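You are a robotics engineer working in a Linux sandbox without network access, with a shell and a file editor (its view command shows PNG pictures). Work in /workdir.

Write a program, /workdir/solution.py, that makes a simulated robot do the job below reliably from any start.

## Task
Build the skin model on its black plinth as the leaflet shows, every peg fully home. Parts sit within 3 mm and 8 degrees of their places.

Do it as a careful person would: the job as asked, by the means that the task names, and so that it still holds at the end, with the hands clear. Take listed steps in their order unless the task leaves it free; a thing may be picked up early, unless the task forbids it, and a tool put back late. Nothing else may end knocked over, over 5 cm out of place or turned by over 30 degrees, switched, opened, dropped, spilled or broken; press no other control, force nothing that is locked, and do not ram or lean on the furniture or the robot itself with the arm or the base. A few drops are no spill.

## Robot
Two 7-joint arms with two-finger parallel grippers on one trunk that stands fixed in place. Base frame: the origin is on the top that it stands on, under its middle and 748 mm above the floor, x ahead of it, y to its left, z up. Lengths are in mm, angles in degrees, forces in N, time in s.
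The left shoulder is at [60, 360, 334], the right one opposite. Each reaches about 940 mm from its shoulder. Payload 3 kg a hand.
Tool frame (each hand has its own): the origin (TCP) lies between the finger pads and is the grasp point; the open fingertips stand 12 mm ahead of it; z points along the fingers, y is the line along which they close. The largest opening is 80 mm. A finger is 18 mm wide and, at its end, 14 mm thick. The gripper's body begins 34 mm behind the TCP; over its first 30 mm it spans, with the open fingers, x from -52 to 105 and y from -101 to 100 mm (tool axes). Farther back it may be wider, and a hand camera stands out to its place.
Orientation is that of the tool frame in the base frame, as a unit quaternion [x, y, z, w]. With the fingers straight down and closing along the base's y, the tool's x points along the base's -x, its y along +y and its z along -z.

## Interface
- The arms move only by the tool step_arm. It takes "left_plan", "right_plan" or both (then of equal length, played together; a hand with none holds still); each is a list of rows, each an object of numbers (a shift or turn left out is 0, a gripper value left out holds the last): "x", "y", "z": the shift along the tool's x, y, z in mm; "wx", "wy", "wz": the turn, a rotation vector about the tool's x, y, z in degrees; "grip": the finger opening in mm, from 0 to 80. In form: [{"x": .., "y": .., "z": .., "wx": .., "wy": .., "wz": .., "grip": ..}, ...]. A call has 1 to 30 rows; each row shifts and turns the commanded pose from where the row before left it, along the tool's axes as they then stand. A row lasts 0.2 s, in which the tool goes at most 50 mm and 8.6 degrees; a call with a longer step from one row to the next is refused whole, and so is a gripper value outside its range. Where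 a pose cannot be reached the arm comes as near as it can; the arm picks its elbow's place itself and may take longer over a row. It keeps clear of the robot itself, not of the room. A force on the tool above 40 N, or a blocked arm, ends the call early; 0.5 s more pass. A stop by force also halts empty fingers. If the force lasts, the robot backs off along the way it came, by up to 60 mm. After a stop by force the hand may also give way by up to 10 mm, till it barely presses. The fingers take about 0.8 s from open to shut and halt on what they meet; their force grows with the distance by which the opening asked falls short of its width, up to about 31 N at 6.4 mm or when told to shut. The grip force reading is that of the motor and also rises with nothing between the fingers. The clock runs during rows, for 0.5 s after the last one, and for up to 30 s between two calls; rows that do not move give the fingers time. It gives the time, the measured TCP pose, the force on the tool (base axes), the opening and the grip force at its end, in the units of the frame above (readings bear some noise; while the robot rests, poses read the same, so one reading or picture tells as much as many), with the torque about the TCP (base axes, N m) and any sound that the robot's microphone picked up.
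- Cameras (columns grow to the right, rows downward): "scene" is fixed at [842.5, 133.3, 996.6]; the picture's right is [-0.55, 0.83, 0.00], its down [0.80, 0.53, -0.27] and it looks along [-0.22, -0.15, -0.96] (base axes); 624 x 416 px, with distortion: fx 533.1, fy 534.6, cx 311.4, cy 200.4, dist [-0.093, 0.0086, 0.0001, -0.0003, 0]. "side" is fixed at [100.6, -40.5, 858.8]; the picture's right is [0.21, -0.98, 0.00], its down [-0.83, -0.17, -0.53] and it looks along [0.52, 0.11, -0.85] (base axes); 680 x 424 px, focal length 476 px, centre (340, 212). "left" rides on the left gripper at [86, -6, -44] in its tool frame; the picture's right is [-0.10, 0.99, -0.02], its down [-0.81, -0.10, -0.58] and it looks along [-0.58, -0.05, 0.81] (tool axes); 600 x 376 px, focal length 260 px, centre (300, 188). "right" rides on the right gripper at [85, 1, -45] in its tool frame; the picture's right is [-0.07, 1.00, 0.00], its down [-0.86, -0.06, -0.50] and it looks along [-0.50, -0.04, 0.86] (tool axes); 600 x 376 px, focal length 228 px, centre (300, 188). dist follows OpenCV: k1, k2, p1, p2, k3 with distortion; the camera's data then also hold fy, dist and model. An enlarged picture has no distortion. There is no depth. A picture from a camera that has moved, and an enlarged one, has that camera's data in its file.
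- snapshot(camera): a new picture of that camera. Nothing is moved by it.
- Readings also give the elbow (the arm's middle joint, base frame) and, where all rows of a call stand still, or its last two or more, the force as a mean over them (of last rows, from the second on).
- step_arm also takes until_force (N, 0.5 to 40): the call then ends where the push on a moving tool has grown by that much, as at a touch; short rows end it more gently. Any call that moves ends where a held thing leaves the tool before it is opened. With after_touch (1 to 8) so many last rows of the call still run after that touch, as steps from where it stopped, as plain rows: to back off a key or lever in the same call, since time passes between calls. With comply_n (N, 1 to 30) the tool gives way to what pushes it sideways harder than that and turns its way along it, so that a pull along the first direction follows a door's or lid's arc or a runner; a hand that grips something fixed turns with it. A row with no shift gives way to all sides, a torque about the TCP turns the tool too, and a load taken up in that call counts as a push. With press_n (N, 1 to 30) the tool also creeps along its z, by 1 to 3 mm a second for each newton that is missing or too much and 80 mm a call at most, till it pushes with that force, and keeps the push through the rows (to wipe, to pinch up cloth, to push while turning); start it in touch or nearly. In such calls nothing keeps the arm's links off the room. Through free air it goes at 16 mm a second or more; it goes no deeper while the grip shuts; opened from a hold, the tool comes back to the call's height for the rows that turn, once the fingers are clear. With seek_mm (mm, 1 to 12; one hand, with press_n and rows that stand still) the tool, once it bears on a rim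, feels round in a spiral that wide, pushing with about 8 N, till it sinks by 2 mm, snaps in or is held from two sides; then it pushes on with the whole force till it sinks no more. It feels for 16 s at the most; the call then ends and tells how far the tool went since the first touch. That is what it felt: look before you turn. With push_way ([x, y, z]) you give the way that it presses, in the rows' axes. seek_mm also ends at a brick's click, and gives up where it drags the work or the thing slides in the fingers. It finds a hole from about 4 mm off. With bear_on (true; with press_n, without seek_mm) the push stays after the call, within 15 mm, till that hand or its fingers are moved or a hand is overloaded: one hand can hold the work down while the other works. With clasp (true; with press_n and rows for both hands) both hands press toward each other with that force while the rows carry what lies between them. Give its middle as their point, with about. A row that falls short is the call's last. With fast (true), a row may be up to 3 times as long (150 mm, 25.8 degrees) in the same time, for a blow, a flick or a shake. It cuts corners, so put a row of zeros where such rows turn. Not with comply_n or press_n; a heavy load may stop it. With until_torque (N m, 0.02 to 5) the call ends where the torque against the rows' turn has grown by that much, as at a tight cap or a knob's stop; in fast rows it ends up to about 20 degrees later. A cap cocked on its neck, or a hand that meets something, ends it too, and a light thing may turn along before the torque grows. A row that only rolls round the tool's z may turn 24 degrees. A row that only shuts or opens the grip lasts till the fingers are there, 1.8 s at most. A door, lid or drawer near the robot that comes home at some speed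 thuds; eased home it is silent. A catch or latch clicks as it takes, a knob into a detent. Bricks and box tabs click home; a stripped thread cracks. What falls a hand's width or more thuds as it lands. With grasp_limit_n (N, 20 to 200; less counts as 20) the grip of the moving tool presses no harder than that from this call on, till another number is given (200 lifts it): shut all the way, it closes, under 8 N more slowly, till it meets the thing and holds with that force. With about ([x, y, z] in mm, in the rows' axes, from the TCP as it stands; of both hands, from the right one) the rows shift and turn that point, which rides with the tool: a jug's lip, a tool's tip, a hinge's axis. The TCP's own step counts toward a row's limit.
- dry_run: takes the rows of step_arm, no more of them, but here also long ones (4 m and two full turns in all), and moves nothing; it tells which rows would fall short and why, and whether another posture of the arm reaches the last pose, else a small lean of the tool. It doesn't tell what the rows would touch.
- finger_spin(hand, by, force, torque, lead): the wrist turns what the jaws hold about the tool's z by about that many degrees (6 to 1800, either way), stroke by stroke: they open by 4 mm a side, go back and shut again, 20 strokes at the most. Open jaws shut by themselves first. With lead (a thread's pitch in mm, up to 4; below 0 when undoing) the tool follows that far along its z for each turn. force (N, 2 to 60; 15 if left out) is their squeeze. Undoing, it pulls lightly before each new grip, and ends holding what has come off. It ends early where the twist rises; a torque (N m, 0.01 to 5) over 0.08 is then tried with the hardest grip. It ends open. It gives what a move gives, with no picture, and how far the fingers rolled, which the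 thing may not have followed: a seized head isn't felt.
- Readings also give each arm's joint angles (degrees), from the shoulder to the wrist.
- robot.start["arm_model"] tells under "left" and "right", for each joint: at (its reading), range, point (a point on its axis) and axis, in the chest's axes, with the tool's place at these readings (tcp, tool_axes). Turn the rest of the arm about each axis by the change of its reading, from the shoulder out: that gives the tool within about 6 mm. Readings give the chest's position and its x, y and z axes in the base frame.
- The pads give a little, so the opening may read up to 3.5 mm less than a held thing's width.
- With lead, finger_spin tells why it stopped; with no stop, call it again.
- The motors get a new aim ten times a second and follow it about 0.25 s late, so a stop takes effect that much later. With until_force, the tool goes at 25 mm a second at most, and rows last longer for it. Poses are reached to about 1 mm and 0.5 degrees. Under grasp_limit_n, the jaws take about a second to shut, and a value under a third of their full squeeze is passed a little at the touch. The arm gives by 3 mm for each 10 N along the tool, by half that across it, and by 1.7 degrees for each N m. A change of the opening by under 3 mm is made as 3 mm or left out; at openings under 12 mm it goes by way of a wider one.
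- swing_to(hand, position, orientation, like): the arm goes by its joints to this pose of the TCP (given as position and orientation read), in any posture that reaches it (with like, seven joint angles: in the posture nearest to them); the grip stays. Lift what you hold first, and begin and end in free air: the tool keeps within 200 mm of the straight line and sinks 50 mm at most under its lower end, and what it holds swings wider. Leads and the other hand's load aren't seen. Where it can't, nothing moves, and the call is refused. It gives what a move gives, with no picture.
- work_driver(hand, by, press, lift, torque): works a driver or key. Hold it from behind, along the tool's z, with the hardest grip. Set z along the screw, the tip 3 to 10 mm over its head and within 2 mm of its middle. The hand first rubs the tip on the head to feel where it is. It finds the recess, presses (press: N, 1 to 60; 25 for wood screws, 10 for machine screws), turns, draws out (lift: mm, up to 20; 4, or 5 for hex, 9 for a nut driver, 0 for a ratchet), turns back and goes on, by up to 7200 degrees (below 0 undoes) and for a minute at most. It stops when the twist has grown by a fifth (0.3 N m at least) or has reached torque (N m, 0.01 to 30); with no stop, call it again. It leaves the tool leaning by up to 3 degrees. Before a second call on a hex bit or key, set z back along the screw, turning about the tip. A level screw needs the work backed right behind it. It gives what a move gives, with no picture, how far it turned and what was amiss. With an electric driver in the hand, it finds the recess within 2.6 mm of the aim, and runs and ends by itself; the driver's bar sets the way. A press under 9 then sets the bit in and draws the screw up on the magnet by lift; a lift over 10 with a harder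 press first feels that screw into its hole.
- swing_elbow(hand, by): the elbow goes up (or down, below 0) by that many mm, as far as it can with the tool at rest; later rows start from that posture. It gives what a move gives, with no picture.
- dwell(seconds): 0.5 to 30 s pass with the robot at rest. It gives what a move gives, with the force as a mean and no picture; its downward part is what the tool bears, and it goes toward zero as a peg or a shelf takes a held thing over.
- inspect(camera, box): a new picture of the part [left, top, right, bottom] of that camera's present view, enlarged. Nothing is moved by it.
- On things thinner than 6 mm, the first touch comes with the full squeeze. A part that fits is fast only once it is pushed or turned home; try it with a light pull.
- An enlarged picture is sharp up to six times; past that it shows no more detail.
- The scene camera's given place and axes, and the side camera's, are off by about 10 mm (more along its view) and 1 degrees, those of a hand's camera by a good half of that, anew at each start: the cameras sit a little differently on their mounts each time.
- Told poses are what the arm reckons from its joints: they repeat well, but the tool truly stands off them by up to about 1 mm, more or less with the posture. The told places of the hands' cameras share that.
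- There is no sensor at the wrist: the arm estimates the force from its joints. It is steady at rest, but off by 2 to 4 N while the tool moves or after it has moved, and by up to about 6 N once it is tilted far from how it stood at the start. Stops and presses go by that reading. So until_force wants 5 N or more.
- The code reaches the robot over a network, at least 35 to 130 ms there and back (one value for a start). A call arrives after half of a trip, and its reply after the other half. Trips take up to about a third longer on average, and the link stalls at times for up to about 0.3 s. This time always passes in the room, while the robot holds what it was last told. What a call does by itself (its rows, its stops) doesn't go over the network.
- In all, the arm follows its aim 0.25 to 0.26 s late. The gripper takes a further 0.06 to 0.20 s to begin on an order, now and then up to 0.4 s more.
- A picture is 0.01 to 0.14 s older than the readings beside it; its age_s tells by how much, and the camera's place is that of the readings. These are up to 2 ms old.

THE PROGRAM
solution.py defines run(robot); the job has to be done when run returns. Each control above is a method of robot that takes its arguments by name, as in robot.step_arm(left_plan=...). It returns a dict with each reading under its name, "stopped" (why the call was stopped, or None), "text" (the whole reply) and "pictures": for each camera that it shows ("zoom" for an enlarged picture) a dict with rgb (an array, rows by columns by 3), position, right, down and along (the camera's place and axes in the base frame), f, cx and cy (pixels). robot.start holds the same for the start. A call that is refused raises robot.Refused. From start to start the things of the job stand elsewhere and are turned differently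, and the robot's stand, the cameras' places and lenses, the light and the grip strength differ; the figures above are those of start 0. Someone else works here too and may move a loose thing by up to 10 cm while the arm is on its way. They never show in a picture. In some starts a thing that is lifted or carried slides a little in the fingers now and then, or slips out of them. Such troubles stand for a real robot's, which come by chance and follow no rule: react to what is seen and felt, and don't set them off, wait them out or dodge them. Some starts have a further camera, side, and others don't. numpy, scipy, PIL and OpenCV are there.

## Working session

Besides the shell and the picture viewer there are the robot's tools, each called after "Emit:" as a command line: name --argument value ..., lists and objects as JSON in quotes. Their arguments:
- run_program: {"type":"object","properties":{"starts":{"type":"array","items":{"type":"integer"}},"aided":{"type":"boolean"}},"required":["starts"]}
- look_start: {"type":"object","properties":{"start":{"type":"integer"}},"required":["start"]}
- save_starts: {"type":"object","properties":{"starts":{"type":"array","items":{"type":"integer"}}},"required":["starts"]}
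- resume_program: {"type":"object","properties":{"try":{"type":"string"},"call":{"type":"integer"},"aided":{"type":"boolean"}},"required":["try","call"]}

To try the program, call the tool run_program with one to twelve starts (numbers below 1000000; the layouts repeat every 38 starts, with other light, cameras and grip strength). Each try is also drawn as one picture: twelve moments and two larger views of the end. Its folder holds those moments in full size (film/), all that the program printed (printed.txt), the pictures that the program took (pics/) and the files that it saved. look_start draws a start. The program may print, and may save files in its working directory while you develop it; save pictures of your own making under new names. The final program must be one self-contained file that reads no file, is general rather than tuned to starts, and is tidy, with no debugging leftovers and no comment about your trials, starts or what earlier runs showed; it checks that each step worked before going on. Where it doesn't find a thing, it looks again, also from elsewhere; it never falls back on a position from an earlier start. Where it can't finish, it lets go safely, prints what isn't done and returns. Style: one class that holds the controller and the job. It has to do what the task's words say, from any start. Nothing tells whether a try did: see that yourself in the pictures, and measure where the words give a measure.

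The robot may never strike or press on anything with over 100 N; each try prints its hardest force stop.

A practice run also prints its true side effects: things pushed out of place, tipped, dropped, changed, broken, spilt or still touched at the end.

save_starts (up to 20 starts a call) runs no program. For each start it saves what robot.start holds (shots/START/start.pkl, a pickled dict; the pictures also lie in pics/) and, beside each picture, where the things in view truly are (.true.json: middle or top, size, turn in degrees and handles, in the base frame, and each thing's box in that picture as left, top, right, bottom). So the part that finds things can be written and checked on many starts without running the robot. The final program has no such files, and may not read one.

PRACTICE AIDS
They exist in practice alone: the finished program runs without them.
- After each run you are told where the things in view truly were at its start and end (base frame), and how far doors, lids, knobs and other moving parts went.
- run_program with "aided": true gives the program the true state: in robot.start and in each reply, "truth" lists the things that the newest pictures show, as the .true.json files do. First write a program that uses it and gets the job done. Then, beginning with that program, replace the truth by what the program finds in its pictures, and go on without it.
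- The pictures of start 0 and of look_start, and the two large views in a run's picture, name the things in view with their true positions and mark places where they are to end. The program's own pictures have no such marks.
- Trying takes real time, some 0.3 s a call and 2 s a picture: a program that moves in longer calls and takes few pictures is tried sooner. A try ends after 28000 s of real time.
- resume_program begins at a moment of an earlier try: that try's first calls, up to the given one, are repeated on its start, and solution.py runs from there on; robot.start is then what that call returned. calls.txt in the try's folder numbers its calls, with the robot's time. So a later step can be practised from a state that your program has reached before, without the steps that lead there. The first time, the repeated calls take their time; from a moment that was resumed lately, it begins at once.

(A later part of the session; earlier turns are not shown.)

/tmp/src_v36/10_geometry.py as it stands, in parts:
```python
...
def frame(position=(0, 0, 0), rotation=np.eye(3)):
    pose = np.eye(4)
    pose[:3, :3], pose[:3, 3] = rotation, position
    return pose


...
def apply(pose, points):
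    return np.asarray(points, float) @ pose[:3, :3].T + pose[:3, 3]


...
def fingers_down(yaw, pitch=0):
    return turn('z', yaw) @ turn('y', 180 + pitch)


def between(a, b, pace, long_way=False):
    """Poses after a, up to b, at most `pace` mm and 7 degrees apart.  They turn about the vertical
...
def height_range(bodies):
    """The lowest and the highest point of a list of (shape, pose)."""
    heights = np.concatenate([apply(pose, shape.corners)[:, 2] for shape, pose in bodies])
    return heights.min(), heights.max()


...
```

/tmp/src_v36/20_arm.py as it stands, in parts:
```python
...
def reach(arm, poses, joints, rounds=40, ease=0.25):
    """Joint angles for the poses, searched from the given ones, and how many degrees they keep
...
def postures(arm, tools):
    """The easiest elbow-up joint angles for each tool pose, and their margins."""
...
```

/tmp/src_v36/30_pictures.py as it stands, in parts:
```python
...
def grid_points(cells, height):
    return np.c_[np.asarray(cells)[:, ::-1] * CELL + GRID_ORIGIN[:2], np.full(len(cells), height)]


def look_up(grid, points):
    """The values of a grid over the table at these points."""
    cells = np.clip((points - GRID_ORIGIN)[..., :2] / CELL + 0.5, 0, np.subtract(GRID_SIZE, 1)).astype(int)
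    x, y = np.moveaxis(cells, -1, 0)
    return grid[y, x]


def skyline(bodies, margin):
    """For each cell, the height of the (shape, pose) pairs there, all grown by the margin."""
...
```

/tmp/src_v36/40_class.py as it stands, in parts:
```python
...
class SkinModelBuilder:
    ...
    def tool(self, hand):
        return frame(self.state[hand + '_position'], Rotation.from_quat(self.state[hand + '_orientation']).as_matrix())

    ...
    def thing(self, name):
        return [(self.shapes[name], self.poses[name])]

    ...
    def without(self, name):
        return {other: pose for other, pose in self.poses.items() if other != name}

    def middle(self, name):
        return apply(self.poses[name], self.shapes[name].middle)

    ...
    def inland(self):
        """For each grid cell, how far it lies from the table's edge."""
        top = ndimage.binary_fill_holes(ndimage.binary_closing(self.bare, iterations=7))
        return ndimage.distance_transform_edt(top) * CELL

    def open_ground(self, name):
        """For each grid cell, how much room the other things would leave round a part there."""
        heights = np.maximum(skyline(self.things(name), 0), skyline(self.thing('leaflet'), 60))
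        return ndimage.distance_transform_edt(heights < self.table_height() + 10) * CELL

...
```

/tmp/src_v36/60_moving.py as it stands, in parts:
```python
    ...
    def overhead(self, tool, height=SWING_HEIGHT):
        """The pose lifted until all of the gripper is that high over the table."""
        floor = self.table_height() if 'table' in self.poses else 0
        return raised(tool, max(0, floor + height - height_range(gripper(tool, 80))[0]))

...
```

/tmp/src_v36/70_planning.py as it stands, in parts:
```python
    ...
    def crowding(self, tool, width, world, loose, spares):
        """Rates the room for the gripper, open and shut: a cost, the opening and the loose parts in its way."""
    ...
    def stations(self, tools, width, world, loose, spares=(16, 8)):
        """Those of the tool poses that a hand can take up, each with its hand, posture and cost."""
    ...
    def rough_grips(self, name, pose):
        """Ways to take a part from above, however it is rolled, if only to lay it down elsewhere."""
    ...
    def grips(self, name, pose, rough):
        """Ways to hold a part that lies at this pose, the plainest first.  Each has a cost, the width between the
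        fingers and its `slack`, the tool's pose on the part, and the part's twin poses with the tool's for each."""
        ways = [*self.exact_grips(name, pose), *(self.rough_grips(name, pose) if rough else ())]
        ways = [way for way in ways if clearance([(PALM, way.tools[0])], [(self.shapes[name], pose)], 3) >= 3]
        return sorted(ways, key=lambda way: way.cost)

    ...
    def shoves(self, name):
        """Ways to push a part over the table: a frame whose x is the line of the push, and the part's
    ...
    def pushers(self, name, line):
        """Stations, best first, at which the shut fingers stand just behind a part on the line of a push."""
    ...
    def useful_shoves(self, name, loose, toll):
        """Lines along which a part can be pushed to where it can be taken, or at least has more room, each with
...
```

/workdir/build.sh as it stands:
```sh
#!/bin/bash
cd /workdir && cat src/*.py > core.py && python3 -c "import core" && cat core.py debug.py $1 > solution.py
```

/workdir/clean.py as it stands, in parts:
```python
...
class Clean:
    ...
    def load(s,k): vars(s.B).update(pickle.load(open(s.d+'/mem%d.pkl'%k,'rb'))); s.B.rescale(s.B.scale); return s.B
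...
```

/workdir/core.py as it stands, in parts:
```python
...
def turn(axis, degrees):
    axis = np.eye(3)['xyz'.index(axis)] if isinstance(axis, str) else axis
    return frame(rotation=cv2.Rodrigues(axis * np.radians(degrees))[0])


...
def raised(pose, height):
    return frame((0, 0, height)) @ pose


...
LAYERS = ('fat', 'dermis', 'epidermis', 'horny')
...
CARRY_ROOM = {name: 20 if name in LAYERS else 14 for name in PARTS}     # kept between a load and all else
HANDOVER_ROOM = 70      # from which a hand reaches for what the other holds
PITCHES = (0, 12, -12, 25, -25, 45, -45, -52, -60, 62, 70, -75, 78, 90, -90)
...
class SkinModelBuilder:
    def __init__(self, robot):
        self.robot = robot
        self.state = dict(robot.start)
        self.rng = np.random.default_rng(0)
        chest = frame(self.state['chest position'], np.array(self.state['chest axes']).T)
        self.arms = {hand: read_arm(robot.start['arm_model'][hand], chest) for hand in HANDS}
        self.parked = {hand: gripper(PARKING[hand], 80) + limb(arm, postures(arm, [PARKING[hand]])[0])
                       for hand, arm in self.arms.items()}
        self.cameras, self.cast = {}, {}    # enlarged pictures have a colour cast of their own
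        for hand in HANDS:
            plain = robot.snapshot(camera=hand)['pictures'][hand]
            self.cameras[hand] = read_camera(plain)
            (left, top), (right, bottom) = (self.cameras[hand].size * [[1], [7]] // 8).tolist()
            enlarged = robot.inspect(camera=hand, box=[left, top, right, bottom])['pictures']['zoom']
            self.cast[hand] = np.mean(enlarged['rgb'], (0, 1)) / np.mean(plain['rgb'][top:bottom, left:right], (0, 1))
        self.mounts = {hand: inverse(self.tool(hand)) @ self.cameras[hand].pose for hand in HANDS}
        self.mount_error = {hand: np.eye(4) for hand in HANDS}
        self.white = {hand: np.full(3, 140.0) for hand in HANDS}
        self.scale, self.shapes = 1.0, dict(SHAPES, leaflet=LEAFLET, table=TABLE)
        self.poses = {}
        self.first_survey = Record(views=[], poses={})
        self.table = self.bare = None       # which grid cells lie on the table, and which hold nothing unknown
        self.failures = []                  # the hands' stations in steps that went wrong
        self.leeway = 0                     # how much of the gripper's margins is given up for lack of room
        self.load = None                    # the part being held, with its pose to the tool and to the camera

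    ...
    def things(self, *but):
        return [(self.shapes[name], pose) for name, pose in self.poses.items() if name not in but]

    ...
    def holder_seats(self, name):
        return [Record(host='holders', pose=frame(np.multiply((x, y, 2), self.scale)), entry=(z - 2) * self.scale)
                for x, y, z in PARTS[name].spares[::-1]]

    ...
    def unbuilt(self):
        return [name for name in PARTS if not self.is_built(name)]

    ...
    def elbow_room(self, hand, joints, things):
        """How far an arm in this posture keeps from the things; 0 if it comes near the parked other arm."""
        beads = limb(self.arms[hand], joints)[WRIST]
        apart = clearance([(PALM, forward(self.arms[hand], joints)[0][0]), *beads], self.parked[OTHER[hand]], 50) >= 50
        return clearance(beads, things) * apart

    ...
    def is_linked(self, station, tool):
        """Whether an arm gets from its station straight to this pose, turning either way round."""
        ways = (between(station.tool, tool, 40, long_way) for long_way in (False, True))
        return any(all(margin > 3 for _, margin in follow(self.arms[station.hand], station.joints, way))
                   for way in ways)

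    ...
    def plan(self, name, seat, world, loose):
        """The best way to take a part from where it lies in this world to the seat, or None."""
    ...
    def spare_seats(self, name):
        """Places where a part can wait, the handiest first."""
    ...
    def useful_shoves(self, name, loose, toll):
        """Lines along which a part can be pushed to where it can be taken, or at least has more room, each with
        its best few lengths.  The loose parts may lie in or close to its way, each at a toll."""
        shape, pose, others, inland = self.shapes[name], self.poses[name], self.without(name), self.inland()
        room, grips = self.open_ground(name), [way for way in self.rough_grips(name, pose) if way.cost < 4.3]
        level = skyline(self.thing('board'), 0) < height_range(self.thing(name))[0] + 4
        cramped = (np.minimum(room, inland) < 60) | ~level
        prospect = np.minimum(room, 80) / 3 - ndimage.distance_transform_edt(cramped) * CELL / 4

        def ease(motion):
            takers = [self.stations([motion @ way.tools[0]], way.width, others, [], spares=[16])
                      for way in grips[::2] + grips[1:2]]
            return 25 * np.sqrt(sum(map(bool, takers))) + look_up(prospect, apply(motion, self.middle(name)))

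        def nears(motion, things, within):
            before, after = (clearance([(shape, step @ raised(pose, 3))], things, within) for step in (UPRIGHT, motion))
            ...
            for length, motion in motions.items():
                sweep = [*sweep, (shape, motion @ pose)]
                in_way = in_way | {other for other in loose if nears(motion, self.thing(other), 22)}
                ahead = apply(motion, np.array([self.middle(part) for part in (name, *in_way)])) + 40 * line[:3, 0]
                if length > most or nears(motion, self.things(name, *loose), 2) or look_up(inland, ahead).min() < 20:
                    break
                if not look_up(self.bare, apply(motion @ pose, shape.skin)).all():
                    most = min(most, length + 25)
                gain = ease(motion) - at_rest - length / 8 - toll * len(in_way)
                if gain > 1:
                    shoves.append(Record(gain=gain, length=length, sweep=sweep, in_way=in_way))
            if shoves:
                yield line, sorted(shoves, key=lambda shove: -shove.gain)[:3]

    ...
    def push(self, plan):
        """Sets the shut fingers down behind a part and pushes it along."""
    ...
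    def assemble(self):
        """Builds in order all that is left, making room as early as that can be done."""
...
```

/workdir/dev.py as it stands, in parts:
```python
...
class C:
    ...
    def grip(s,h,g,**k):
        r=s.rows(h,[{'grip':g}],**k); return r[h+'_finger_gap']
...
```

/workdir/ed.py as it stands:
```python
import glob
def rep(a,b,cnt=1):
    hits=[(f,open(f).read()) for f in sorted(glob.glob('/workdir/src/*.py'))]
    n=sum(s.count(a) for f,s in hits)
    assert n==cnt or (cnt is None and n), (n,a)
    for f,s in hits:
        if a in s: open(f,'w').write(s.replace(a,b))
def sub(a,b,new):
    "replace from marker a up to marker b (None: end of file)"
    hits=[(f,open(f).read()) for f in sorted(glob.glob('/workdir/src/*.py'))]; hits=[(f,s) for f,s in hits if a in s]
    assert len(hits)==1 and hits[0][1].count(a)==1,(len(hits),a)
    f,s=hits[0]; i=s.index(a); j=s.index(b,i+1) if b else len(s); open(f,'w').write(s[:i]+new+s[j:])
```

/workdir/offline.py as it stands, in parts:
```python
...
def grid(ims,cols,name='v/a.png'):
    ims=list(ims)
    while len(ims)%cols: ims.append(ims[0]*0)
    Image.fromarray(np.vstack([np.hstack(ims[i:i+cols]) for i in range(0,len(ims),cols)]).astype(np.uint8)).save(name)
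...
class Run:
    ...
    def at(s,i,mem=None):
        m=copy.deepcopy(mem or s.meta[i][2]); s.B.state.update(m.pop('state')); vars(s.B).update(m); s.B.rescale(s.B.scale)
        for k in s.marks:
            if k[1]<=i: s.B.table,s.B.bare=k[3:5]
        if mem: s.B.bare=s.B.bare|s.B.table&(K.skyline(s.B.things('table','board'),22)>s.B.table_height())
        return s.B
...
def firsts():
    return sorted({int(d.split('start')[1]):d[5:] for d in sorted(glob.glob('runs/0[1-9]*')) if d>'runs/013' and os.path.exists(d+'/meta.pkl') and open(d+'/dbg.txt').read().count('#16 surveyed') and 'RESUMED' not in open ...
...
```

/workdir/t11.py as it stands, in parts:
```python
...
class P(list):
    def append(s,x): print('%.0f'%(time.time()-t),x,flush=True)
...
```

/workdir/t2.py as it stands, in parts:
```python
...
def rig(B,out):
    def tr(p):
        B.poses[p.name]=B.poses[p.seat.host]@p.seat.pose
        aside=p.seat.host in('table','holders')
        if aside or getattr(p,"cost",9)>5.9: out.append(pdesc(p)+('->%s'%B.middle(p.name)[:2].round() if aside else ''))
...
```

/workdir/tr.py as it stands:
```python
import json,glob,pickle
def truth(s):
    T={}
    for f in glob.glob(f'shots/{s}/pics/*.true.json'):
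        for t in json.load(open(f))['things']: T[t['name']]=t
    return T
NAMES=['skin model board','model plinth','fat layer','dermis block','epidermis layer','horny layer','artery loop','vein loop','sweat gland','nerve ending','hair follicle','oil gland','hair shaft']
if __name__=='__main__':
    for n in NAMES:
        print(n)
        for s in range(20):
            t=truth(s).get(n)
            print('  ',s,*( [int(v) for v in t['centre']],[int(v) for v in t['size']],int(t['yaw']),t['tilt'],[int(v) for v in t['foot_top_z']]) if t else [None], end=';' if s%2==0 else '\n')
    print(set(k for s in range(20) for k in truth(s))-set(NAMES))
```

View /workdir/v/a.png

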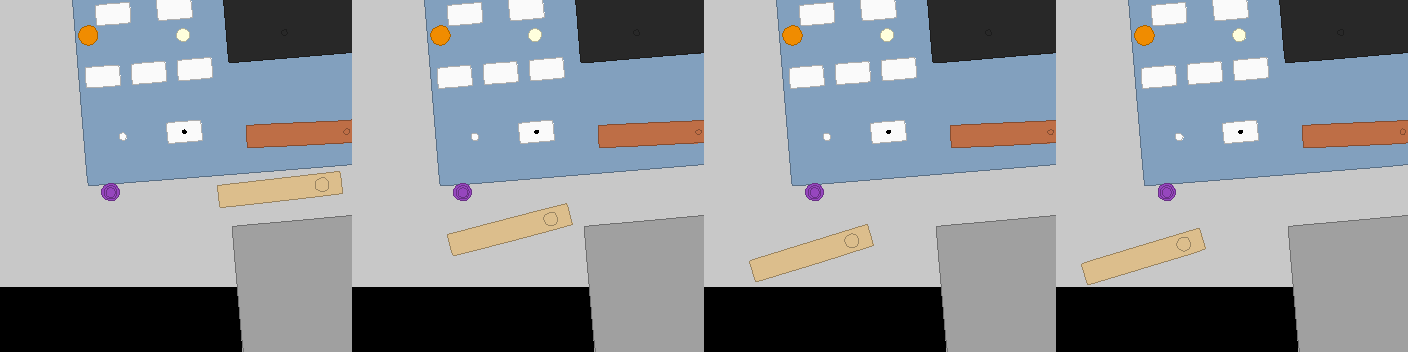

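```bash
cd /workdir; cat t8.py | cut -c1-220; cat mc.py | cut -c1-240; cat > a.py <<'E'
from clean import *
C=Clean('037_start100000'); B=C.load(0); arm=B.arms['left']; print(arm.points[0])
for r in range(190,320,15):
    print(r,[K.postures(arm,[K.frame((60+r*np.cos(a),360+r*np.sin(a),12))@K.fingers_down(y) for y in (0,90,-90,180)])[1].round().tolist() for a in (0,-.6)],K.postures(arm,[B.overhead(K.frame((60+r,360,12))@K.fingers_down(y)) for y in (0,90,-90)])[1].round().tolist())
E
python3 a.py
```

```text
from t2 import *
F=[d for s,d in firsts() if s<38]+['021_start62']
for d in F[int(sys.argv[1])::2]:
    R=Run(d); B=R.at(R.marks[0][1],R.marks[0][2]); t=time.time(); out=[]; rig(B,out); tr=B.transfer
    def f(p):
        r=[round(B.elbow_room(s.hand,s.joints,B.things(p.name))) for s in (p.pick,p.place)]; tr(p)
        if min(r)<30: out.append(str(r))
    B.transfer=f
    try: B.assemble()
    except K.Setback as e: out.append('FAIL '+str(e))
    print(d[9:],'%.0fs'%(time.time()-t),'; '.join(re.sub(r' o\d.*','',o) for o in out),flush=True)
from t2 import *
F=firsts()
def scene(seed):
    g=np.random.default_rng(seed); s,d=F[g.integers(len(F))]; R=Run(d); B=R.at(R.marks[0][1],R.marks[0][2])
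    names=list(K.PARTS); n=names[seed%11]
    for m in names[:seed%11]: st=B.seat(m); B.poses[m]=B.poses[st.host]@st.pose
    for m in ('horny','epidermis'):
        if m!=n and m in B.poses and not B.is_built(m) and g.random()<.6: del B.poses[m]
    sh=B.shapes[n]; B.bare=B.bare|(B.table&(K.skyline([(B.shapes[m],p) for m,p in R.marks[0][2]['poses'].items() if m in K.PARTS],25)>-50))
    while 1:
        rest=K.turn('x',g.choice([0,0,0,90,-90,180])) if n in K.LAYERS or n=='oil' else K.turn('x',90)
        if n=='fat' and abs(rest[2,2])<.5: continue
        if n not in K.LAYERS and n!='oil':
            rest=min((K.turn('x',a) for a in np.arange(78,102,.5)),key=lambda r:-K.apply(r,sh.corners-sh.middle)[:,2].min())
        P=B.poses['plinth']@K.frame((g.uniform(-230,380),g.uniform(-110,260),0)); P=K.frame(P[:3,3])@K.turn('z',g.uniform(0,360) if g.random()<.6 else 90+180*g.integers(2)+g.normal()*12)@rest@K.frame(-sh.middle)
        on=(abs(K.apply(K.inverse(B.poses['board'])@P,sh.middle)[:2])<B.shapes['board'].high[:2]).all()
        P=K.raised(P,B.table_height()+on*8*B.scale-K.height_range([(sh,P)])[0]); B.poses[n]=P
        c=K.clearance(B.thing(n),B.things(n,'board','table'))
        if 0<c<20 and K.clearance([(sh,K.raised(P,1.5))],B.thing('board'))>0: return B,n,s
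if __name__=='__main__':
  for seed in map(int,sys.argv[1:]):
    B,n,s=scene(seed); t=time.time(); out=[]; rig(B,out); up=B.poses[n][2,2]
    try:
        for k in range(10):
            p=B.plan(n,B.seat(n),B.poses,[m for m in B.unbuilt() if m!=n])
            if p and not p.in_way: out.append('OK c%.0f'%p.cost); break
            if not B.set_aside(min(p.in_way) if p else n):
                if B.leeway==3: out.append('FAIL room'); break
                B.leeway+=1; out.append('L %d'%B.leeway)
        else: out.append('FAIL loop')
    except K.Setback as e: out.append('FAIL '+str(e)[35:])
    print(seed,n,'up%.0f'%up,'%.0fs'%(time.time()-t),'; '.join(o if o[0] in 'POF' else ' '.join(o.split()[:2]) for o in out),flush=True)
[ 60.01 359.68 334.1 ]
190 [[-1.0, -1.0, -1.0, -1.0], [-1.0, -1.0, -1.0, -1.0]] [-1.0, -1.0, -1.0]
205 [[-1.0, -1.0, -1.0, -1.0], [-1.0, -1.0, -1.0, -1.0]] [-1.0, -1.0, -1.0]
220 [[-1.0, -1.0, -1.0, -1.0], [-1.0, -1.0, -1.0, -1.0]] [-1.0, -1.0, -1.0]
235 [[-1.0, -1.0, -1.0, -1.0], [-1.0, -1.0, -1.0, -1.0]] [-1.0, -1.0, -1.0]
250 [[-1.0, -1.0, -1.0, -1.0], [-1.0, 1.0, -1.0, -1.0]] [-1.0, -1.0, -1.0]
265 [[-1.0, 2.0, -1.0, 2.0], [-1.0, 4.0, -1.0, 4.0]] [1.0, 1.0, 1.0]
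280 [[2.0, 13.0, 2.0, 13.0], [2.0, 7.0, 2.0, 8.0]] [3.0, 3.0, 3.0]
295 [[4.0, 4.0, 4.0, 4.0], [4.0, 9.0, 4.0, 4.0]] [6.0, 6.0, 6.0]
310 [[7.0, 7.0, 7.0, 7.0], [7.0, 12.0, 7.0, 7.0]] [8.0, 8.0, 8.0]
```

```bash
cd /workdir; cat > a.py <<'E'
from clean import *
C=Clean('037_start100000'); B=C.load(0); name='horny'
def table(B):
    pose=B.poses[name]; others=B.without(name); inland=B.inland(); room=B.open_ground(name); grips=[w for w in B.rough_grips(name,pose) if w.cost<4.3]
    level=K.skyline(B.thing('board'),0)<K.height_range(B.thing(name))[0]+4
    g=K.grid_points(np.argwhere(room>=0),0); r=np.min([np.hypot(*(g-a.points[0]).T[:2]) for a in B.arms.values()],0).reshape(room.shape)
    P=[np.minimum(room,80)/3-K.ndimage.distance_transform_edt((np.minimum(room,inland)<60)|~level|(r<R))*K.CELL/4 for R in(0,295)]
    for line,ms in list(B.shoves(name))[5:8]:
        print(line[:2,0].round(2))
        for L,m in [(0,K.UPRIGHT),*list(ms.items())[3:]]:
            t=[B.stations([m@w.tools[0]],w.width,others,[],spares=[16]) for w in grips[::2]+grips[1:2]]; q=K.apply(m,B.middle(name))
            w=dict(B.poses,horny=m@pose); n=sum(len(B.stations(y.tools,y.width,others,[])) for y in B.grips(name,m@pose,False) if y.cost<7)
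            print('   ',L,q[:2].round(),''.join(s.hand[0] for x in t for s in x),n,[round(K.look_up(p,q)) for p in P],round(K.look_up(r,q)))
    return P
del B.poses['follicle']; P=table(B)
B.poses['horny']=K.frame((-22,200,0))@B.poses['horny']; table(B)
grid([np.dstack([np.clip(p[::-1,::-1].T*3+150,0,255)]*3)*np.where(B.bare[::-1,::-1].T[...,None],1,(1,.5,.5)) for p in P],2)
E
export OMP_NUM_THREADS=1 OPENBLAS_NUM_THREADS=1; time python3 a.py
```

```text
[-0.12  0.99]
    0 [333. 120.]  0 [-46, -61] 363
    50 [327. 170.]  0 [-33, -49] 328
    70 [325. 190.]  0 [-28, -44] 315
    95 [322. 214.]  0 [-22, -38] 300
    125 [319. 244.]  0 [-13, -30] 282
    160 [315. 279.]  0 [7, -10] 267
    200 [310. 319.]  0 [25, 9] 254
[0.02 1.  ]
    0 [333. 120.]  0 [-46, -61] 363
    50 [334. 170.]  0 [-33, -48] 334
    70 [335. 190.]  0 [-28, -43] 323
    95 [335. 215.]  0 [-22, -37] 311
    125 [336. 245.]  0 [-14, -29] 298
    160 [337. 280.]  0 [7, -9] 289
    200 [338. 320.]  1 [19, 8] 280
[-0.25  0.97]
    0 [333. 120.]  0 [-46, -61] 363
    50 [320. 168.]  0 [-33, -50] 323
    70 [315. 188.]  0 [-28, -45] 308
    95 [309. 212.]  0 [-22, -39] 290
    125 [301. 241.]  0 [-15, -33] 270
    160 [293. 275.]  0 [5, -15] 247
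    200 [282. 314.]  0 [24, 2] 227
[-0.12  0.99]
    0 [311. 320.]  0 [26, 11] 253
    50 [305. 370.]  2 [27, 14] 245
    70 [303. 390.]  6 [27, 14] 244
    95 [300. 414.]  8 [27, 14] 246
    125 [297. 444.]  13 [27, 16] 252
    160 [293. 479.]  21 [27, 18] 262
    200 [288. 519.]  37 [27, 22] 277
[0.02 1.  ]
    0 [311. 320.]  0 [26, 11] 253
    50 [312. 370.]  2 [27, 16] 253
    70 [313. 390.]  7 [27, 16] 254
    95 [313. 415.]  13 [27, 17] 258
    125 [314. 445.]  21 [27, 20] 269
    160 [315. 480.]  34 [27, 23] 282
    200 [316. 520.]  61 [27, 27] 301
[-0.25  0.97]
    0 [311. 320.]  0 [26, 11] 253
    50 [298. 368.]  1 [27, 12] 238
    70 [293. 388.]  2 [27, 11] 234
    95 [287. 412.]  5 [27, 11] 234
    125 [279. 441.]  9 [27, 11] 234
    160 [271. 475.]  13 [25, 13] 240
    200 [260. 514.]  23 [23, 16] 252
real	1m0.401s
user	0m59.763s
sys	0m0.153s
```

View /workdir/v/a.png

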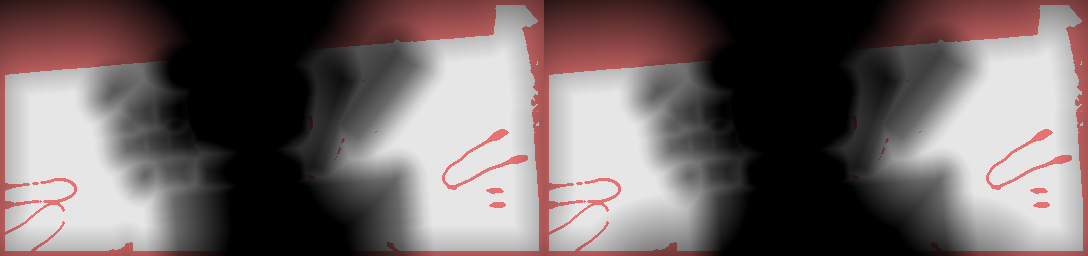

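```bash
cd /workdir; cat > a.py <<'E'
from ed import *
rep("""        cramped = (np.minimum(room, inland) < 60) | ~level
""","""        spots = grid_points(np.argwhere(room >= 0), 0).reshape(*room.shape, 3)
        outreach = np.min([np.hypot(*(spots - arm.points[0]).T[:2]).T for arm in self.arms.values()], 0)
        cramped = (np.minimum(room, inland) < 60) | ~level | (outreach < LEAST_REACH)
""")
rep("""gain = ease(motion) - at_rest - length / 8 - toll * len(in_way)""","""gain = ease(motion) - at_rest - length / 8 / (1 + self.leeway) - toll * len(in_way)""")
rep("""HANDOVER_ROOM = 70 ""","""LEAST_REACH = 295       # from a shoulder, for a hand with its fingers straight down
HANDOVER_ROOM = 70 """)
rep("""# how much of the gripper's margins is given up for lack of room""","""# how far the planning's margins are eased for lack of room""")
E
python3 a.py; cat src/*.py > core.py; cat > t17.py <<'E'
from clean import *
from t2 import rig
C=Clean('037_start100000')
for k in sys.argv[1:]:
    B=C.load(int(k[0])); B.leeway=0; B.rng=np.random.default_rng(len(k)); t=time.time(); out=[]; rig(B,out); push=B.push
    if 'x' in k: B.poses['horny']=K.frame((311,320,B.poses['horny'][2,3]))@K.turn('z',-83)
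    def p(plan): push(plan); out.append('at %s next %s'%(B.middle(plan.name)[:2].round(),B.unbuilt()[0]))
    B.push=p
    for r in range(6):
        try: B.assemble(); break
        except K.Setback as e: out.append('FAIL L%d'%B.leeway)
    print(k,'%.0fs'%(time.time()-t),'; '.join(out),flush=True)
E
export OMP_NUM_THREADS=1 OPENBLAS_NUM_THREADS=1; (timeout 560 python3 t17.py 4 0 > /tmp/o1 & timeout 560 python3 t17.py 4x 1 > /tmp/o2; wait); cat /tmp/o1 /tmp/o2
```

```text
4 95s FAIL L1; PUSH horny r [26.  8.] off54 z8; at [263. 366.] next horny; horny l c7.4 x48 z17 p25 o14/14 ->[323. 427.]
0 181s PUSH horny l [-15. 127.] off0 z5; at [319. 244.] next fat; follicle l c2.2 x-0 z65 p25 o16/16 ->[474. 341.]; PUSH horny l [ 1. 53.] off0 z2; at [320. 294.] next fat; PUSH horny r [-6. 53.] off0 z8; at [314. 344.] next fat; horny l c11.4 x-67 z17 p45 o16/16 ->[357. 442.]
4x 19s PUSH horny l [ 0. 27.] off0 z2; at [311. 344.] next horny; horny l c11.5 x-67 z17 p45 o16/16 ->[374. 436.]
1 70s PUSH horny l [15.  4.] off0 z5; at [294. 276.] next fat; horny l c9.5 x-17 z17 p25 o16/16 
```

```bash
cd /workdir; grep -lE "^[0-9]+ [a-z]+ up-?[01] " /tmp/* 2>/dev/null | xargs ls -lt | head -8; grep -hE "^[0-9]+ [a-z]+ up-?[01] .*(PUSH|FAIL)" /tmp/*  2>/dev/null | awk '$1>=300{print $1":"$2":"$4}' | sort -n | uniq | tr '\n' ' '; export OMP_NUM_THREADS=1 OPENBLAS_NUM_THREADS=1; (python3 t8.py 0 > /tmp/p0 2>&1 & python3 t8.py 1 > /tmp/p1 2>&1; wait); cat /tmp/p0 /tmp/p1 | wc -l; grep -E "PUSH|FAIL|Error" /tmp/p0 /tmp/p1 | cut -c1-330
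```

```text
-rw-r--r-- 1 agent agent 2680 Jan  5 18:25 /tmp/m1
-rw-r--r-- 1 agent agent  120 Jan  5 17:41 /tmp/o0
-rw-r--r-- 1 agent agent   30 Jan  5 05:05 /tmp/par_119.txt
-rw-r--r-- 1 agent agent   43 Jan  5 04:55 /tmp/par_141.txt
-rw-r--r-- 1 agent agent   24 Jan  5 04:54 /tmp/par_122.txt
-rw-r--r-- 1 agent agent   35 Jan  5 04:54 /tmp/par_135.txt
-rw-r--r-- 1 agent agent   63 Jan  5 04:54 /tmp/par_128.txt
-rw-r--r-- 1 agent agent   60 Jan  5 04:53 /tmp/par_125.txt
304:hair:18s 410:nerve:22s 413:oil:19s 419:vein:13s 432:nerve:10s 434:follicle:15s 444:sweat:8s 454:nerve:24s 474:vein:37s 480:hair:3s 485:vein:12s 509:nerve:63s 
Still running in the background as job /tmp/bash_jobs.1000/ae7955340092 (pid 18730).
```

```bash
cat /tmp/p0 /tmp/p1 | wc -l; cat /tmp/p0 /tmp/p1 | awk '{printf "%s:%s ", $1, $2}'; echo; grep -E "PUSH|FAIL|Error" /tmp/p0 /tmp/p1 | cut -c1-330
```

```text
32
0:139s 2:68s 4:53s 6:58s 8:46s 10:74s 12:49s 14:34s 16:48s 18:45s 20:53s 22:220s 25:49s 27:51s 32:44s 34:52s 36:61s 62:41s 1:113s 3:78s 5:80s 7:36s 9:49s 11:19s 13:50s 15:63s 17:20s 19:33s 21:48s 23:31s 26:97s 28:457s 
/tmp/p0:0 139s PUSH epidermis l [ -1. 128.] off0 z13; epidermis l c7.8 x47 z18 p25; horny r c1.2 x0 z14 p0
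/tmp/p0:22 220s PUSH horny l [-15. 127.] off0 z8; epidermis l c1.5 x-0 z15 p12; PUSH horny r [-4. 15.] off0 z8; PUSH horny l [-2. 15.] off0 z2; PUSH horny l [-2. 15.] off0 z8; epidermis l c1.2 x0 z15 p0; follicle l c2.1 x0 z65 p25; PUSH horny l [ 1. 39.] off0 z5; PUSH horny l [ 1. 27.] off0 z8; horny r c12.5 x-35 z17 p25; [7, 30
/tmp/p0:25 49s vein lR c3.6 x0 z35 p90; PUSH horny l [ -7. 203.] off0 z10; vein l c7.6 x0 z53 p45; [30, 24]
/tmp/p1:28 457s epidermis l c0.4 x0 z16 p0; PUSH horny l [ 2. 39.] off0 z2; oil l c2.1 x-0 z15 p0; PUSH horny l [15. -3.] off32 z5; PUSH horny r [ 19. 202.] off0 z2
```

```bash
cd /workdir; kill -- -$(cat /tmp/bash_jobs.1000/ae7955340092/pid); cp -r src /tmp/src_v38a; cat > a.py <<'E'
from ed import *
rep("""        def ease(motion):
            takers = [self.stations([motion @ way.tools[0]], way.width, others, [], spares=[16])
                      for way in grips[::2] + grips[1:2]]
            return 25 * np.sqrt(sum(map(bool, takers))) + look_up(prospect, apply(motion, self.middle(name)))
""","""        def ease(motion):
            takers = sum(bool(self.stations([motion @ tool], width, others, [], spares=[16])) for tool, width in holds)
            return 25 * np.sqrt(min(takers, 4)) + look_up(prospect, apply(motion, self.middle(name)))
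""")
rep("""        level = skyline(self.thing('board'), 0) < height_range""","""        holds = [(way.tools[0], way.width) for way in grips[::2] + grips[1:2]]
        if name in LAYERS and pose[2, 2] > 0.9:
            holds += [(raised(tool @ turn('y', pitch), 3), width) for tool, width in holds[::3] for pitch in (25, -25)]
        level = skyline(self.thing('board'), 0) < height_range""")
E
python3 a.py; cat src/*.py > core.py; awk 'length>120' core.py; cat > t18.py <<'E'
from t2 import *
from clean import Clean
for d in sys.argv[1:]:
    if d[0]=='c': B=Clean('037_start100000').load(int(d[1]))
    else: R=Run(d); B=R.at(R.marks[0][1],R.marks[0][2])
    t=time.time(); out=[]; rig(B,out); push=B.push; tr=B.transfer
    def p(plan): push(plan); out.append('at %s next %s'%(B.middle(plan.name)[:2].round(),B.unbuilt()[0]))
    def f(p):
        r=[round(B.elbow_room(s.hand,s.joints,B.things(p.name))) for s in (p.pick,p.place)]; tr(p)
        if min(r)<20: out.append(str(r))
    B.push=p; B.transfer=f
    for r in range(5):
        try: B.assemble(); break
        except K.Setback as e: out.append('FAIL L%d'%B.leeway)
    print(d,'%.0fs'%(time.time()-t),'; '.join(re.sub(r' o\d\S* ','',o) for o in out),flush=True)
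E
export OMP_NUM_THREADS=1 OPENBLAS_NUM_THREADS=1; (timeout 570 python3 t18.py c0 021_start60 c1 c4 > /tmp/o1 2>&1 & timeout 570 python3 t18.py 023_start98 $(python3 -c "
from offline import *
F=dict(firsts()); print(F[22],F[25],F[0])") > /tmp/o2 2>&1; wait); cat /tmp/o1 /tmp/o2
```

```text
c0 98s PUSH horny l [-15. 127.] off0 z5; at [319. 244.] next fat; epidermis l c1.3 x0 z15 p0->[387. 421.]; PUSH horny r [-7. 26.] off0 z8; at [313. 267.] next fat; horny l c10.1 x-35 z17 p25
023_start98 42s PUSH vein l [21. 17.] off0 z13; at [233. 616.] next fat; vein lR c6.4 x-3 z34 p90->[362. 447.]; PUSH horny r [26.  7.] off31 z2; at [299. 277.] next fat; FAIL L0; FAIL L0; FAIL L0; FAIL L0; FAIL L0
```

```bash
cd /workdir; pgrep -fa "python3 t" | head; cat > t18.py <<'E'
from t2 import *
from clean import Clean
class L(list):
    def append(s,o): print('%s@%.0f;'%(re.sub(r' o\d+/\d+ ','',o),time.time()-t),end=' ',flush=True)
F=dict(firsts())
for d in sys.argv[1:]:
    if d[0]=='c': B=Clean('037_start100000').load(int(d[1]))
    else: R=Run(F[int(d)] if d.isdigit() else d); B=R.at(R.marks[0][1],R.marks[0][2])
    t=time.time(); out=L(); rig(B,out); push=B.push; tr=B.transfer; print('\n',d,end=': ')
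    def p(plan): push(plan); out.append('at %s next %s g%.0f'%(B.middle(plan.name)[:2].round(),B.unbuilt()[0],plan.gain))
    def f(p):
        r=[round(B.elbow_room(s.hand,s.joints,B.things(p.name))) for s in (p.pick,p.place)]; tr(p)
        if min(r)<20: out.append(str(r))
    B.push=p; B.transfer=f
    for r in range(5):
        try: B.assemble(); out.append('DONE'); break
        except K.Setback as e: out.append('FAIL L%d %s'%(B.leeway,e))
E
export OMP_NUM_THREADS=1 OPENBLAS_NUM_THREADS=1; (timeout 330 python3 t18.py 60 > /tmp/o1 2>&1 & timeout 330 python3 t18.py 22 > /tmp/o2 2>&1; wait); cat /tmp/o1 /tmp/o2
```

```text
 60: PUSH horny l [-15. 127.] off0 z8@18; at [318. 243.] next fat g15@18; follicle l c2.1 x0 z65 p25->[474. 340.]@45; PUSH horny l [ 1. 53.] off0 z5@67; at [319. 293.] next fat g22@67; 
 22: PUSH horny l [-15. 127.] off0 z8@18; at [318. 243.] next fat g16@18; epidermis l c1.5 x-0 z15 p12->[375. 423.]@62; PUSH horny r [-4. 15.] off0 z8@79; at [315. 254.] next fat g6@79; PUSH horny l [-2. 15.] off0 z2@96; at [314. 266.] next fat g4@96; PUSH horny l [-2. 15.] off0 z8@114; at [313. 278.] next fat g6@114; epidermis l c1.2 x0 z15 p0->[478. 497.]@155; follicle l c2.1 x0 z65 p25->[474. 340.]@184; 
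```

```bash
cd /workdir; cat > a.py <<'E'
from t2 import *
R=Run(dict(firsts())[60]); B=R.at(R.marks[0][1],R.marks[0][2]); n='horny'
B.poses[n]=K.frame((np.array([319,293,0])-B.middle(n))*(1,1,0))@B.poses[n]; del B.poses['follicle']
t=time.time()
for line,sh in B.useful_shoves(n,(),0):
    st=B.pushers(n,line); print(line[:2,0].round(2),(line[:2,3]-B.middle(n)[:2]).round(),[(s.length,round(s.gain)) for s in sh],len(st),round(time.time()-t))
    if sh[0].gain>20:
      for s in st[:25:4]:
        path=K.between(s.tool,K.frame(line[:3,0]*163)@s.tool,10); ok={x.index for x in B.stations(path,0,B.without(n),[],spares=[0]) if x.hand==s.hand}
        j,m=K.postures(B.arms[s.hand],path); hm=K.reach(B.arms[s.hand],[B.overhead(p) for p in path],j,12)[1]
        print('    ',s.hand[0],round(s.cost,1),s.tool[:3,0].round(1),s.tool[:2,2].round(1),''.join('#' if i in ok else 'c' if B.crowding(p,0,B.without(n),[],[0]).cost==np.inf else '.' for i,p in enumerate(path)),m[::4].round(),hm[::4].round())
E
export OMP_NUM_THREADS=1 OPENBLAS_NUM_THREADS=1; time python3 a.py
```

```text
[-0.11  0.99] [0. 0.] [(160, 34), (36, 10), (50, 10)] 8 2
     l 12.2 [ 0.6  0.8 -0. ] [-0. -0.] #......cccc...... [ 7.  3.  0. -1. -1.] [ 8.  5.  2.  1. -1.]
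     r 15.1 [-0.6 -0.7  0.4] [-0.3 -0.3] ccccccccccc...... [45. 37. 18. -1. -1.] [45. 32.  8. -1. -1.]
[0.02 1.  ] [0. 0.] [(50, 11), (36, 10), (24, 9)] 14 3
[-0.25  0.97] [0. 0.] [(36, 9), (50, 8), (24, 8)] 0 4
real	0m6.657s
user	0m6.508s
sys	0m0.126s
```

```bash
cd /workdir; rm -r src; cp -r /tmp/src_v38a src; cat src/*.py > core.py; cat > a.py <<'E'
from t2 import *
import itertools
R=Run(dict(firsts())[60]); B=R.at(R.marks[0][1],R.marks[0][2]); n='horny'
B.poses[n]=K.frame((np.array([319,293,0])-B.middle(n))*(1,1,0))@B.poses[n]; B.poses['follicle']=B.poses['holders']@B.holder_seats('follicle')[0].pose
t=time.time(); loose=B.unbuilt(); O=B.without(n)
P=[(w,p) for w in B.grips(n,B.poses[n],False) for p in B.stations(w.tools,w.width,O,loose)]
for w,p in P: print('c%.1f x%.0f'%(w.cost,w.grip[0,3]),p.hand,p.tool[:3,0].round(1),p.tool[:2,2].round(1),round(p.cost,1),p.in_way)
print(time.time()-t)
for seat in itertools.islice(B.spare_seats(n),0,32,3):
    G=B.poses[seat.host]@seat.pose; s=''
    for w,p in P:
        pl=[q for q in B.stations([G@w.grip],w.width,O,loose) if q.hand==p.hand]
        s+='.' if not pl else 'L' if B.is_linked(p,pl[0].tool) else 'x'
    print(G[:2,3].round(),G[:2,0].round(1),s,round(time.time()-t))
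E
export OMP_NUM_THREADS=1 OPENBLAS_NUM_THREADS=1; time python3 a.py
```

```text
0.5902836322784424
[349. 413.] [-1.  -0.3]  2
[399. 420.] [-1.  -0.1]  2
[420. 432.] [1.  0.1]  2
[457. 438.] [ 1. -0.]  2
[418. 400.] [1.  0.2]  2
[431. 491.] [-0.3 -1. ]  2
[ 597. -403.] [ 0.8 -0.6]  2
[ 561. -431.] [ 0.1 -1. ]  2
[ 568. -421.] [ 1. -0.]  2
[ 517. -457.] [ 0.7 -0.8]  2
[ 565. -432.] [-0.5 -0.9]  2
real	0m3.166s
user	0m3.071s
sys	0m0.082s
```

```bash
cd /workdir; cat /tmp/src_v36/*.py > core36.py; md5sum core36.py solution.py; sed -i '2d' t18.py; sed -i '1i import os,sys\nif os.environ.get("OLD"): import core36; sys.modules["core"]=core36' t18.py; export OMP_NUM_THREADS=1 OPENBLAS_NUM_THREADS=1; (timeout 1500 python3 t18.py 60 033_start8008 028_start66 > /tmp/o1 2>&1 & OLD=1 timeout 1500 python3 t18.py 60 22 033_start8008 028_start66 > /tmp/o2 2>&1; wait); cat /tmp/o1; echo; echo OLD; cat /tmp/o2
```

```text
7982ea3394451284fee367c4a075bb81  core36.py
7982ea3394451284fee367c4a075bb81  solution.py
Still running in the background as job /tmp/bash_jobs.1000/1dfb34f1c30a (pid 19202).
```

```bash
cat /tmp/o1; echo; echo OLD; cat /tmp/o2; echo
```

```text
 60: PUSH horny l [-15. 127.] off0 z8@17; at [318. 243.] next fat g15@17; follicle l c2.1 x0 z65 p25->[474. 340.]@41; PUSH horny l [ 1. 53.] off0 z5@61; at [319. 293.] next fat g22@61; PUSH horny r [-13.  51.] off0 z8@405; at [307. 341.] next dermis g8@405; horny l c11.9 x-67 z17 p45->[301. 411.]@427; horny l c7.9 x-17 z17 p45@447; DONE@447; 
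 033_start8008: epidermis l c2.8 x0 z16 p12->[551. 397.]@24; PUSH horny l [ 2. 39.] off0 z2@38; at [345. 154.] next fat g5@38; oil l c2.5 x0 z15 p0->[468. 363.]@64; PUSH horny r [ 13. 203.] off0 z2@422; at [358. 353.] next dermis g66@422; DONE@436; 
 028_start66: epidermis l c0.4 x0 z16 p0->[567. 443.]@31; PUSH horny l [ 2. 39.] off0 z2@50; at [345. 153.] next fat g4@50; PUSH horny l [15. -3.] off32 z2@75; at [354. 152.] next fat g2@75; oil l c1.9 x-0 z15 p12->[487. 363.]@106; 
OLD

 60: PUSH horny l [-41. 158.] off0 z8@17; at [292. 273.] next fat g29@17; horny l c9.8 x-17 z17 p25@43; DONE@43; 
 22: PUSH horny l [-41. 158.] off0 z8@18; at [292. 273.] next fat g33@18; horny l c9.8 x-17 z17 p25@46; DONE@46; 
 033_start8008: epidermis l c2.8 x0 z16 p12->[551. 397.]@26; PUSH horny l [ 2. 39.] off0 z2@40; at [345. 154.] next fat g5@40; oil l c2.5 x0 z15 p0->[468. 363.]@69; PUSH horny r [ 13. 203.] off0 z2@409; at [358. 353.] next dermis g66@409; DONE@419; 
 028_start66: epidermis l c0.4 x0 z16 p0->[567. 443.]@23; PUSH horny l [ 2. 39.] off0 z2@36; at [345. 153.] next fat g4@36; PUSH horny l [15. -3.] off32 z2@52; at [354. 152.] next fat g2@52; oil l c1.9 x-0 z15 p12->[487. 363.]@75; 
```

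```bash
cd /workdir; kill -- -$(cat /tmp/bash_jobs.1000/1dfb34f1c30a/pid) 2>/dev/null; pkill -f "python3 t18.py"; rm -r src; cp -r /tmp/src_v36 src; cat > a.py <<'E'
from ed import *
rep("""            return 25 * np.sqrt(sum(map(bool, takers))) + look_up(prospect, apply(motion, self.middle(name)))
""","""            place = apply(motion, self.middle(name))
            too_near = max(0, *(LEAST_REACH - np.hypot(*(place - arm.points[0])[:2]) for arm in self.arms.values()))
            return 25 * np.sqrt(sum(map(bool, takers))) + look_up(prospect, place) - too_near / 1.5
""")
rep("""gain = ease(motion) - at_rest - length / 8 - toll * len(in_way)""","""gain = ease(motion) - at_rest - length / 8 / (1 + self.leeway) - toll * len(in_way)""")
rep("""HANDOVER_ROOM = 70 ""","""LEAST_REACH = 255       # nearer to a shoulder than this, a part can hardly be taken
HANDOVER_ROOM = 70 """)
rep("""# how much of the gripper's margins is given up for lack of room""","""# how far the margins of planning are eased for lack of room""")
E
python3 a.py; cat src/*.py > core.py; awk 'length>120' core.py; export OMP_NUM_THREADS=1 OPENBLAS_NUM_THREADS=1; (timeout 400 python3 t18.py c0 c1 60 c2 > /tmp/o1 2>&1 & (timeout 150 python3 t18.py c4; echo; timeout 250 python3 t17.py 4x) > /tmp/o2 2>&1; wait); cat /tmp/o1 /tmp/o2
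```

```text
 c0: PUSH horny l [-15. 127.] off0 z5@22; at [319. 244.] next fat g16@22; epidermis l c1.3 x0 z15 p0->[387. 421.]@68; PUSH horny r [-7. 26.] off0 z8@87; at [313. 267.] next fat g10@87; horny l c10.1 x-35 z17 p25@118; DONE@118; 
 c1: PUSH horny r [15.  4.] off31 z2@32; at [291. 275.] next fat g4@32; horny l c10.5 x-17 z17 p25@64; DONE@64; 
 60: PUSH horny l [-15. 127.] off0 z8@22; at [318. 243.] next fat g15@22; follicle l c2.1 x0 z65 p25->[474. 340.]@54; PUSH horny l [-6. 53.] off0 z5@76; at [313. 292.] next fat g23@76; PUSH horny l [ 0. 15.] off0 z5@96; at [313. 304.] next fat g4@96; PUSH horny l [ 0. 15.] off0 z5@115; at [313. 316.] next fat g3@115; 
 c4: FAIL L1 there is no room to fit the horny layer@81; PUSH horny r [26.  8.] off54 z8@109; at [263. 366.] next horny g10@109; horny l c7.4 x48 z17 p25->[469. 487.]@125; DONE@126; 
4x 49s FAIL L1; FAIL L2; horny l c6.2 x0 z17 p25 o4/12 
```

```bash
cd /workdir; pkill -f "python3 t1[78].py"; ./build.sh; cp core.py solution.py; cp -r src /tmp/src_v39; md5sum solution.py; diff core36.py solution.py; python3 -c "print([n%38 for n in (700020,300000,700000,800000,900000)])"
```

```text
4dfbb67c1d68b29e85be7ad601ccd27b  solution.py
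637a638
> LEAST_REACH = 255       # nearer to a shoulder than this, a part can hardly be taken
677c678
<         self.leeway = 0                     # how much of the gripper's margins is given up for lack of room
---
>         self.leeway = 0                     # how far the margins of planning are eased for lack of room
1605c1606,1608
<             return 25 * np.sqrt(sum(map(bool, takers))) + look_up(prospect, apply(motion, self.middle(name)))
---
>             place = apply(motion, self.middle(name))
>             too_near = max(0, *(LEAST_REACH - np.hypot(*(place - arm.points[0])[:2]) for arm in self.arms.values()))
>             return 25 * np.sqrt(sum(map(bool, takers))) + look_up(prospect, place) - too_near / 1.5
1622c1625
<                 gain = ease(motion) - at_rest - length / 8 - toll * len(in_way)
---
>                 gain = ease(motion) - at_rest - length / 8 / (1 + self.leeway) - toll * len(in_way)
[22, 28, 2, 24, 8]
```

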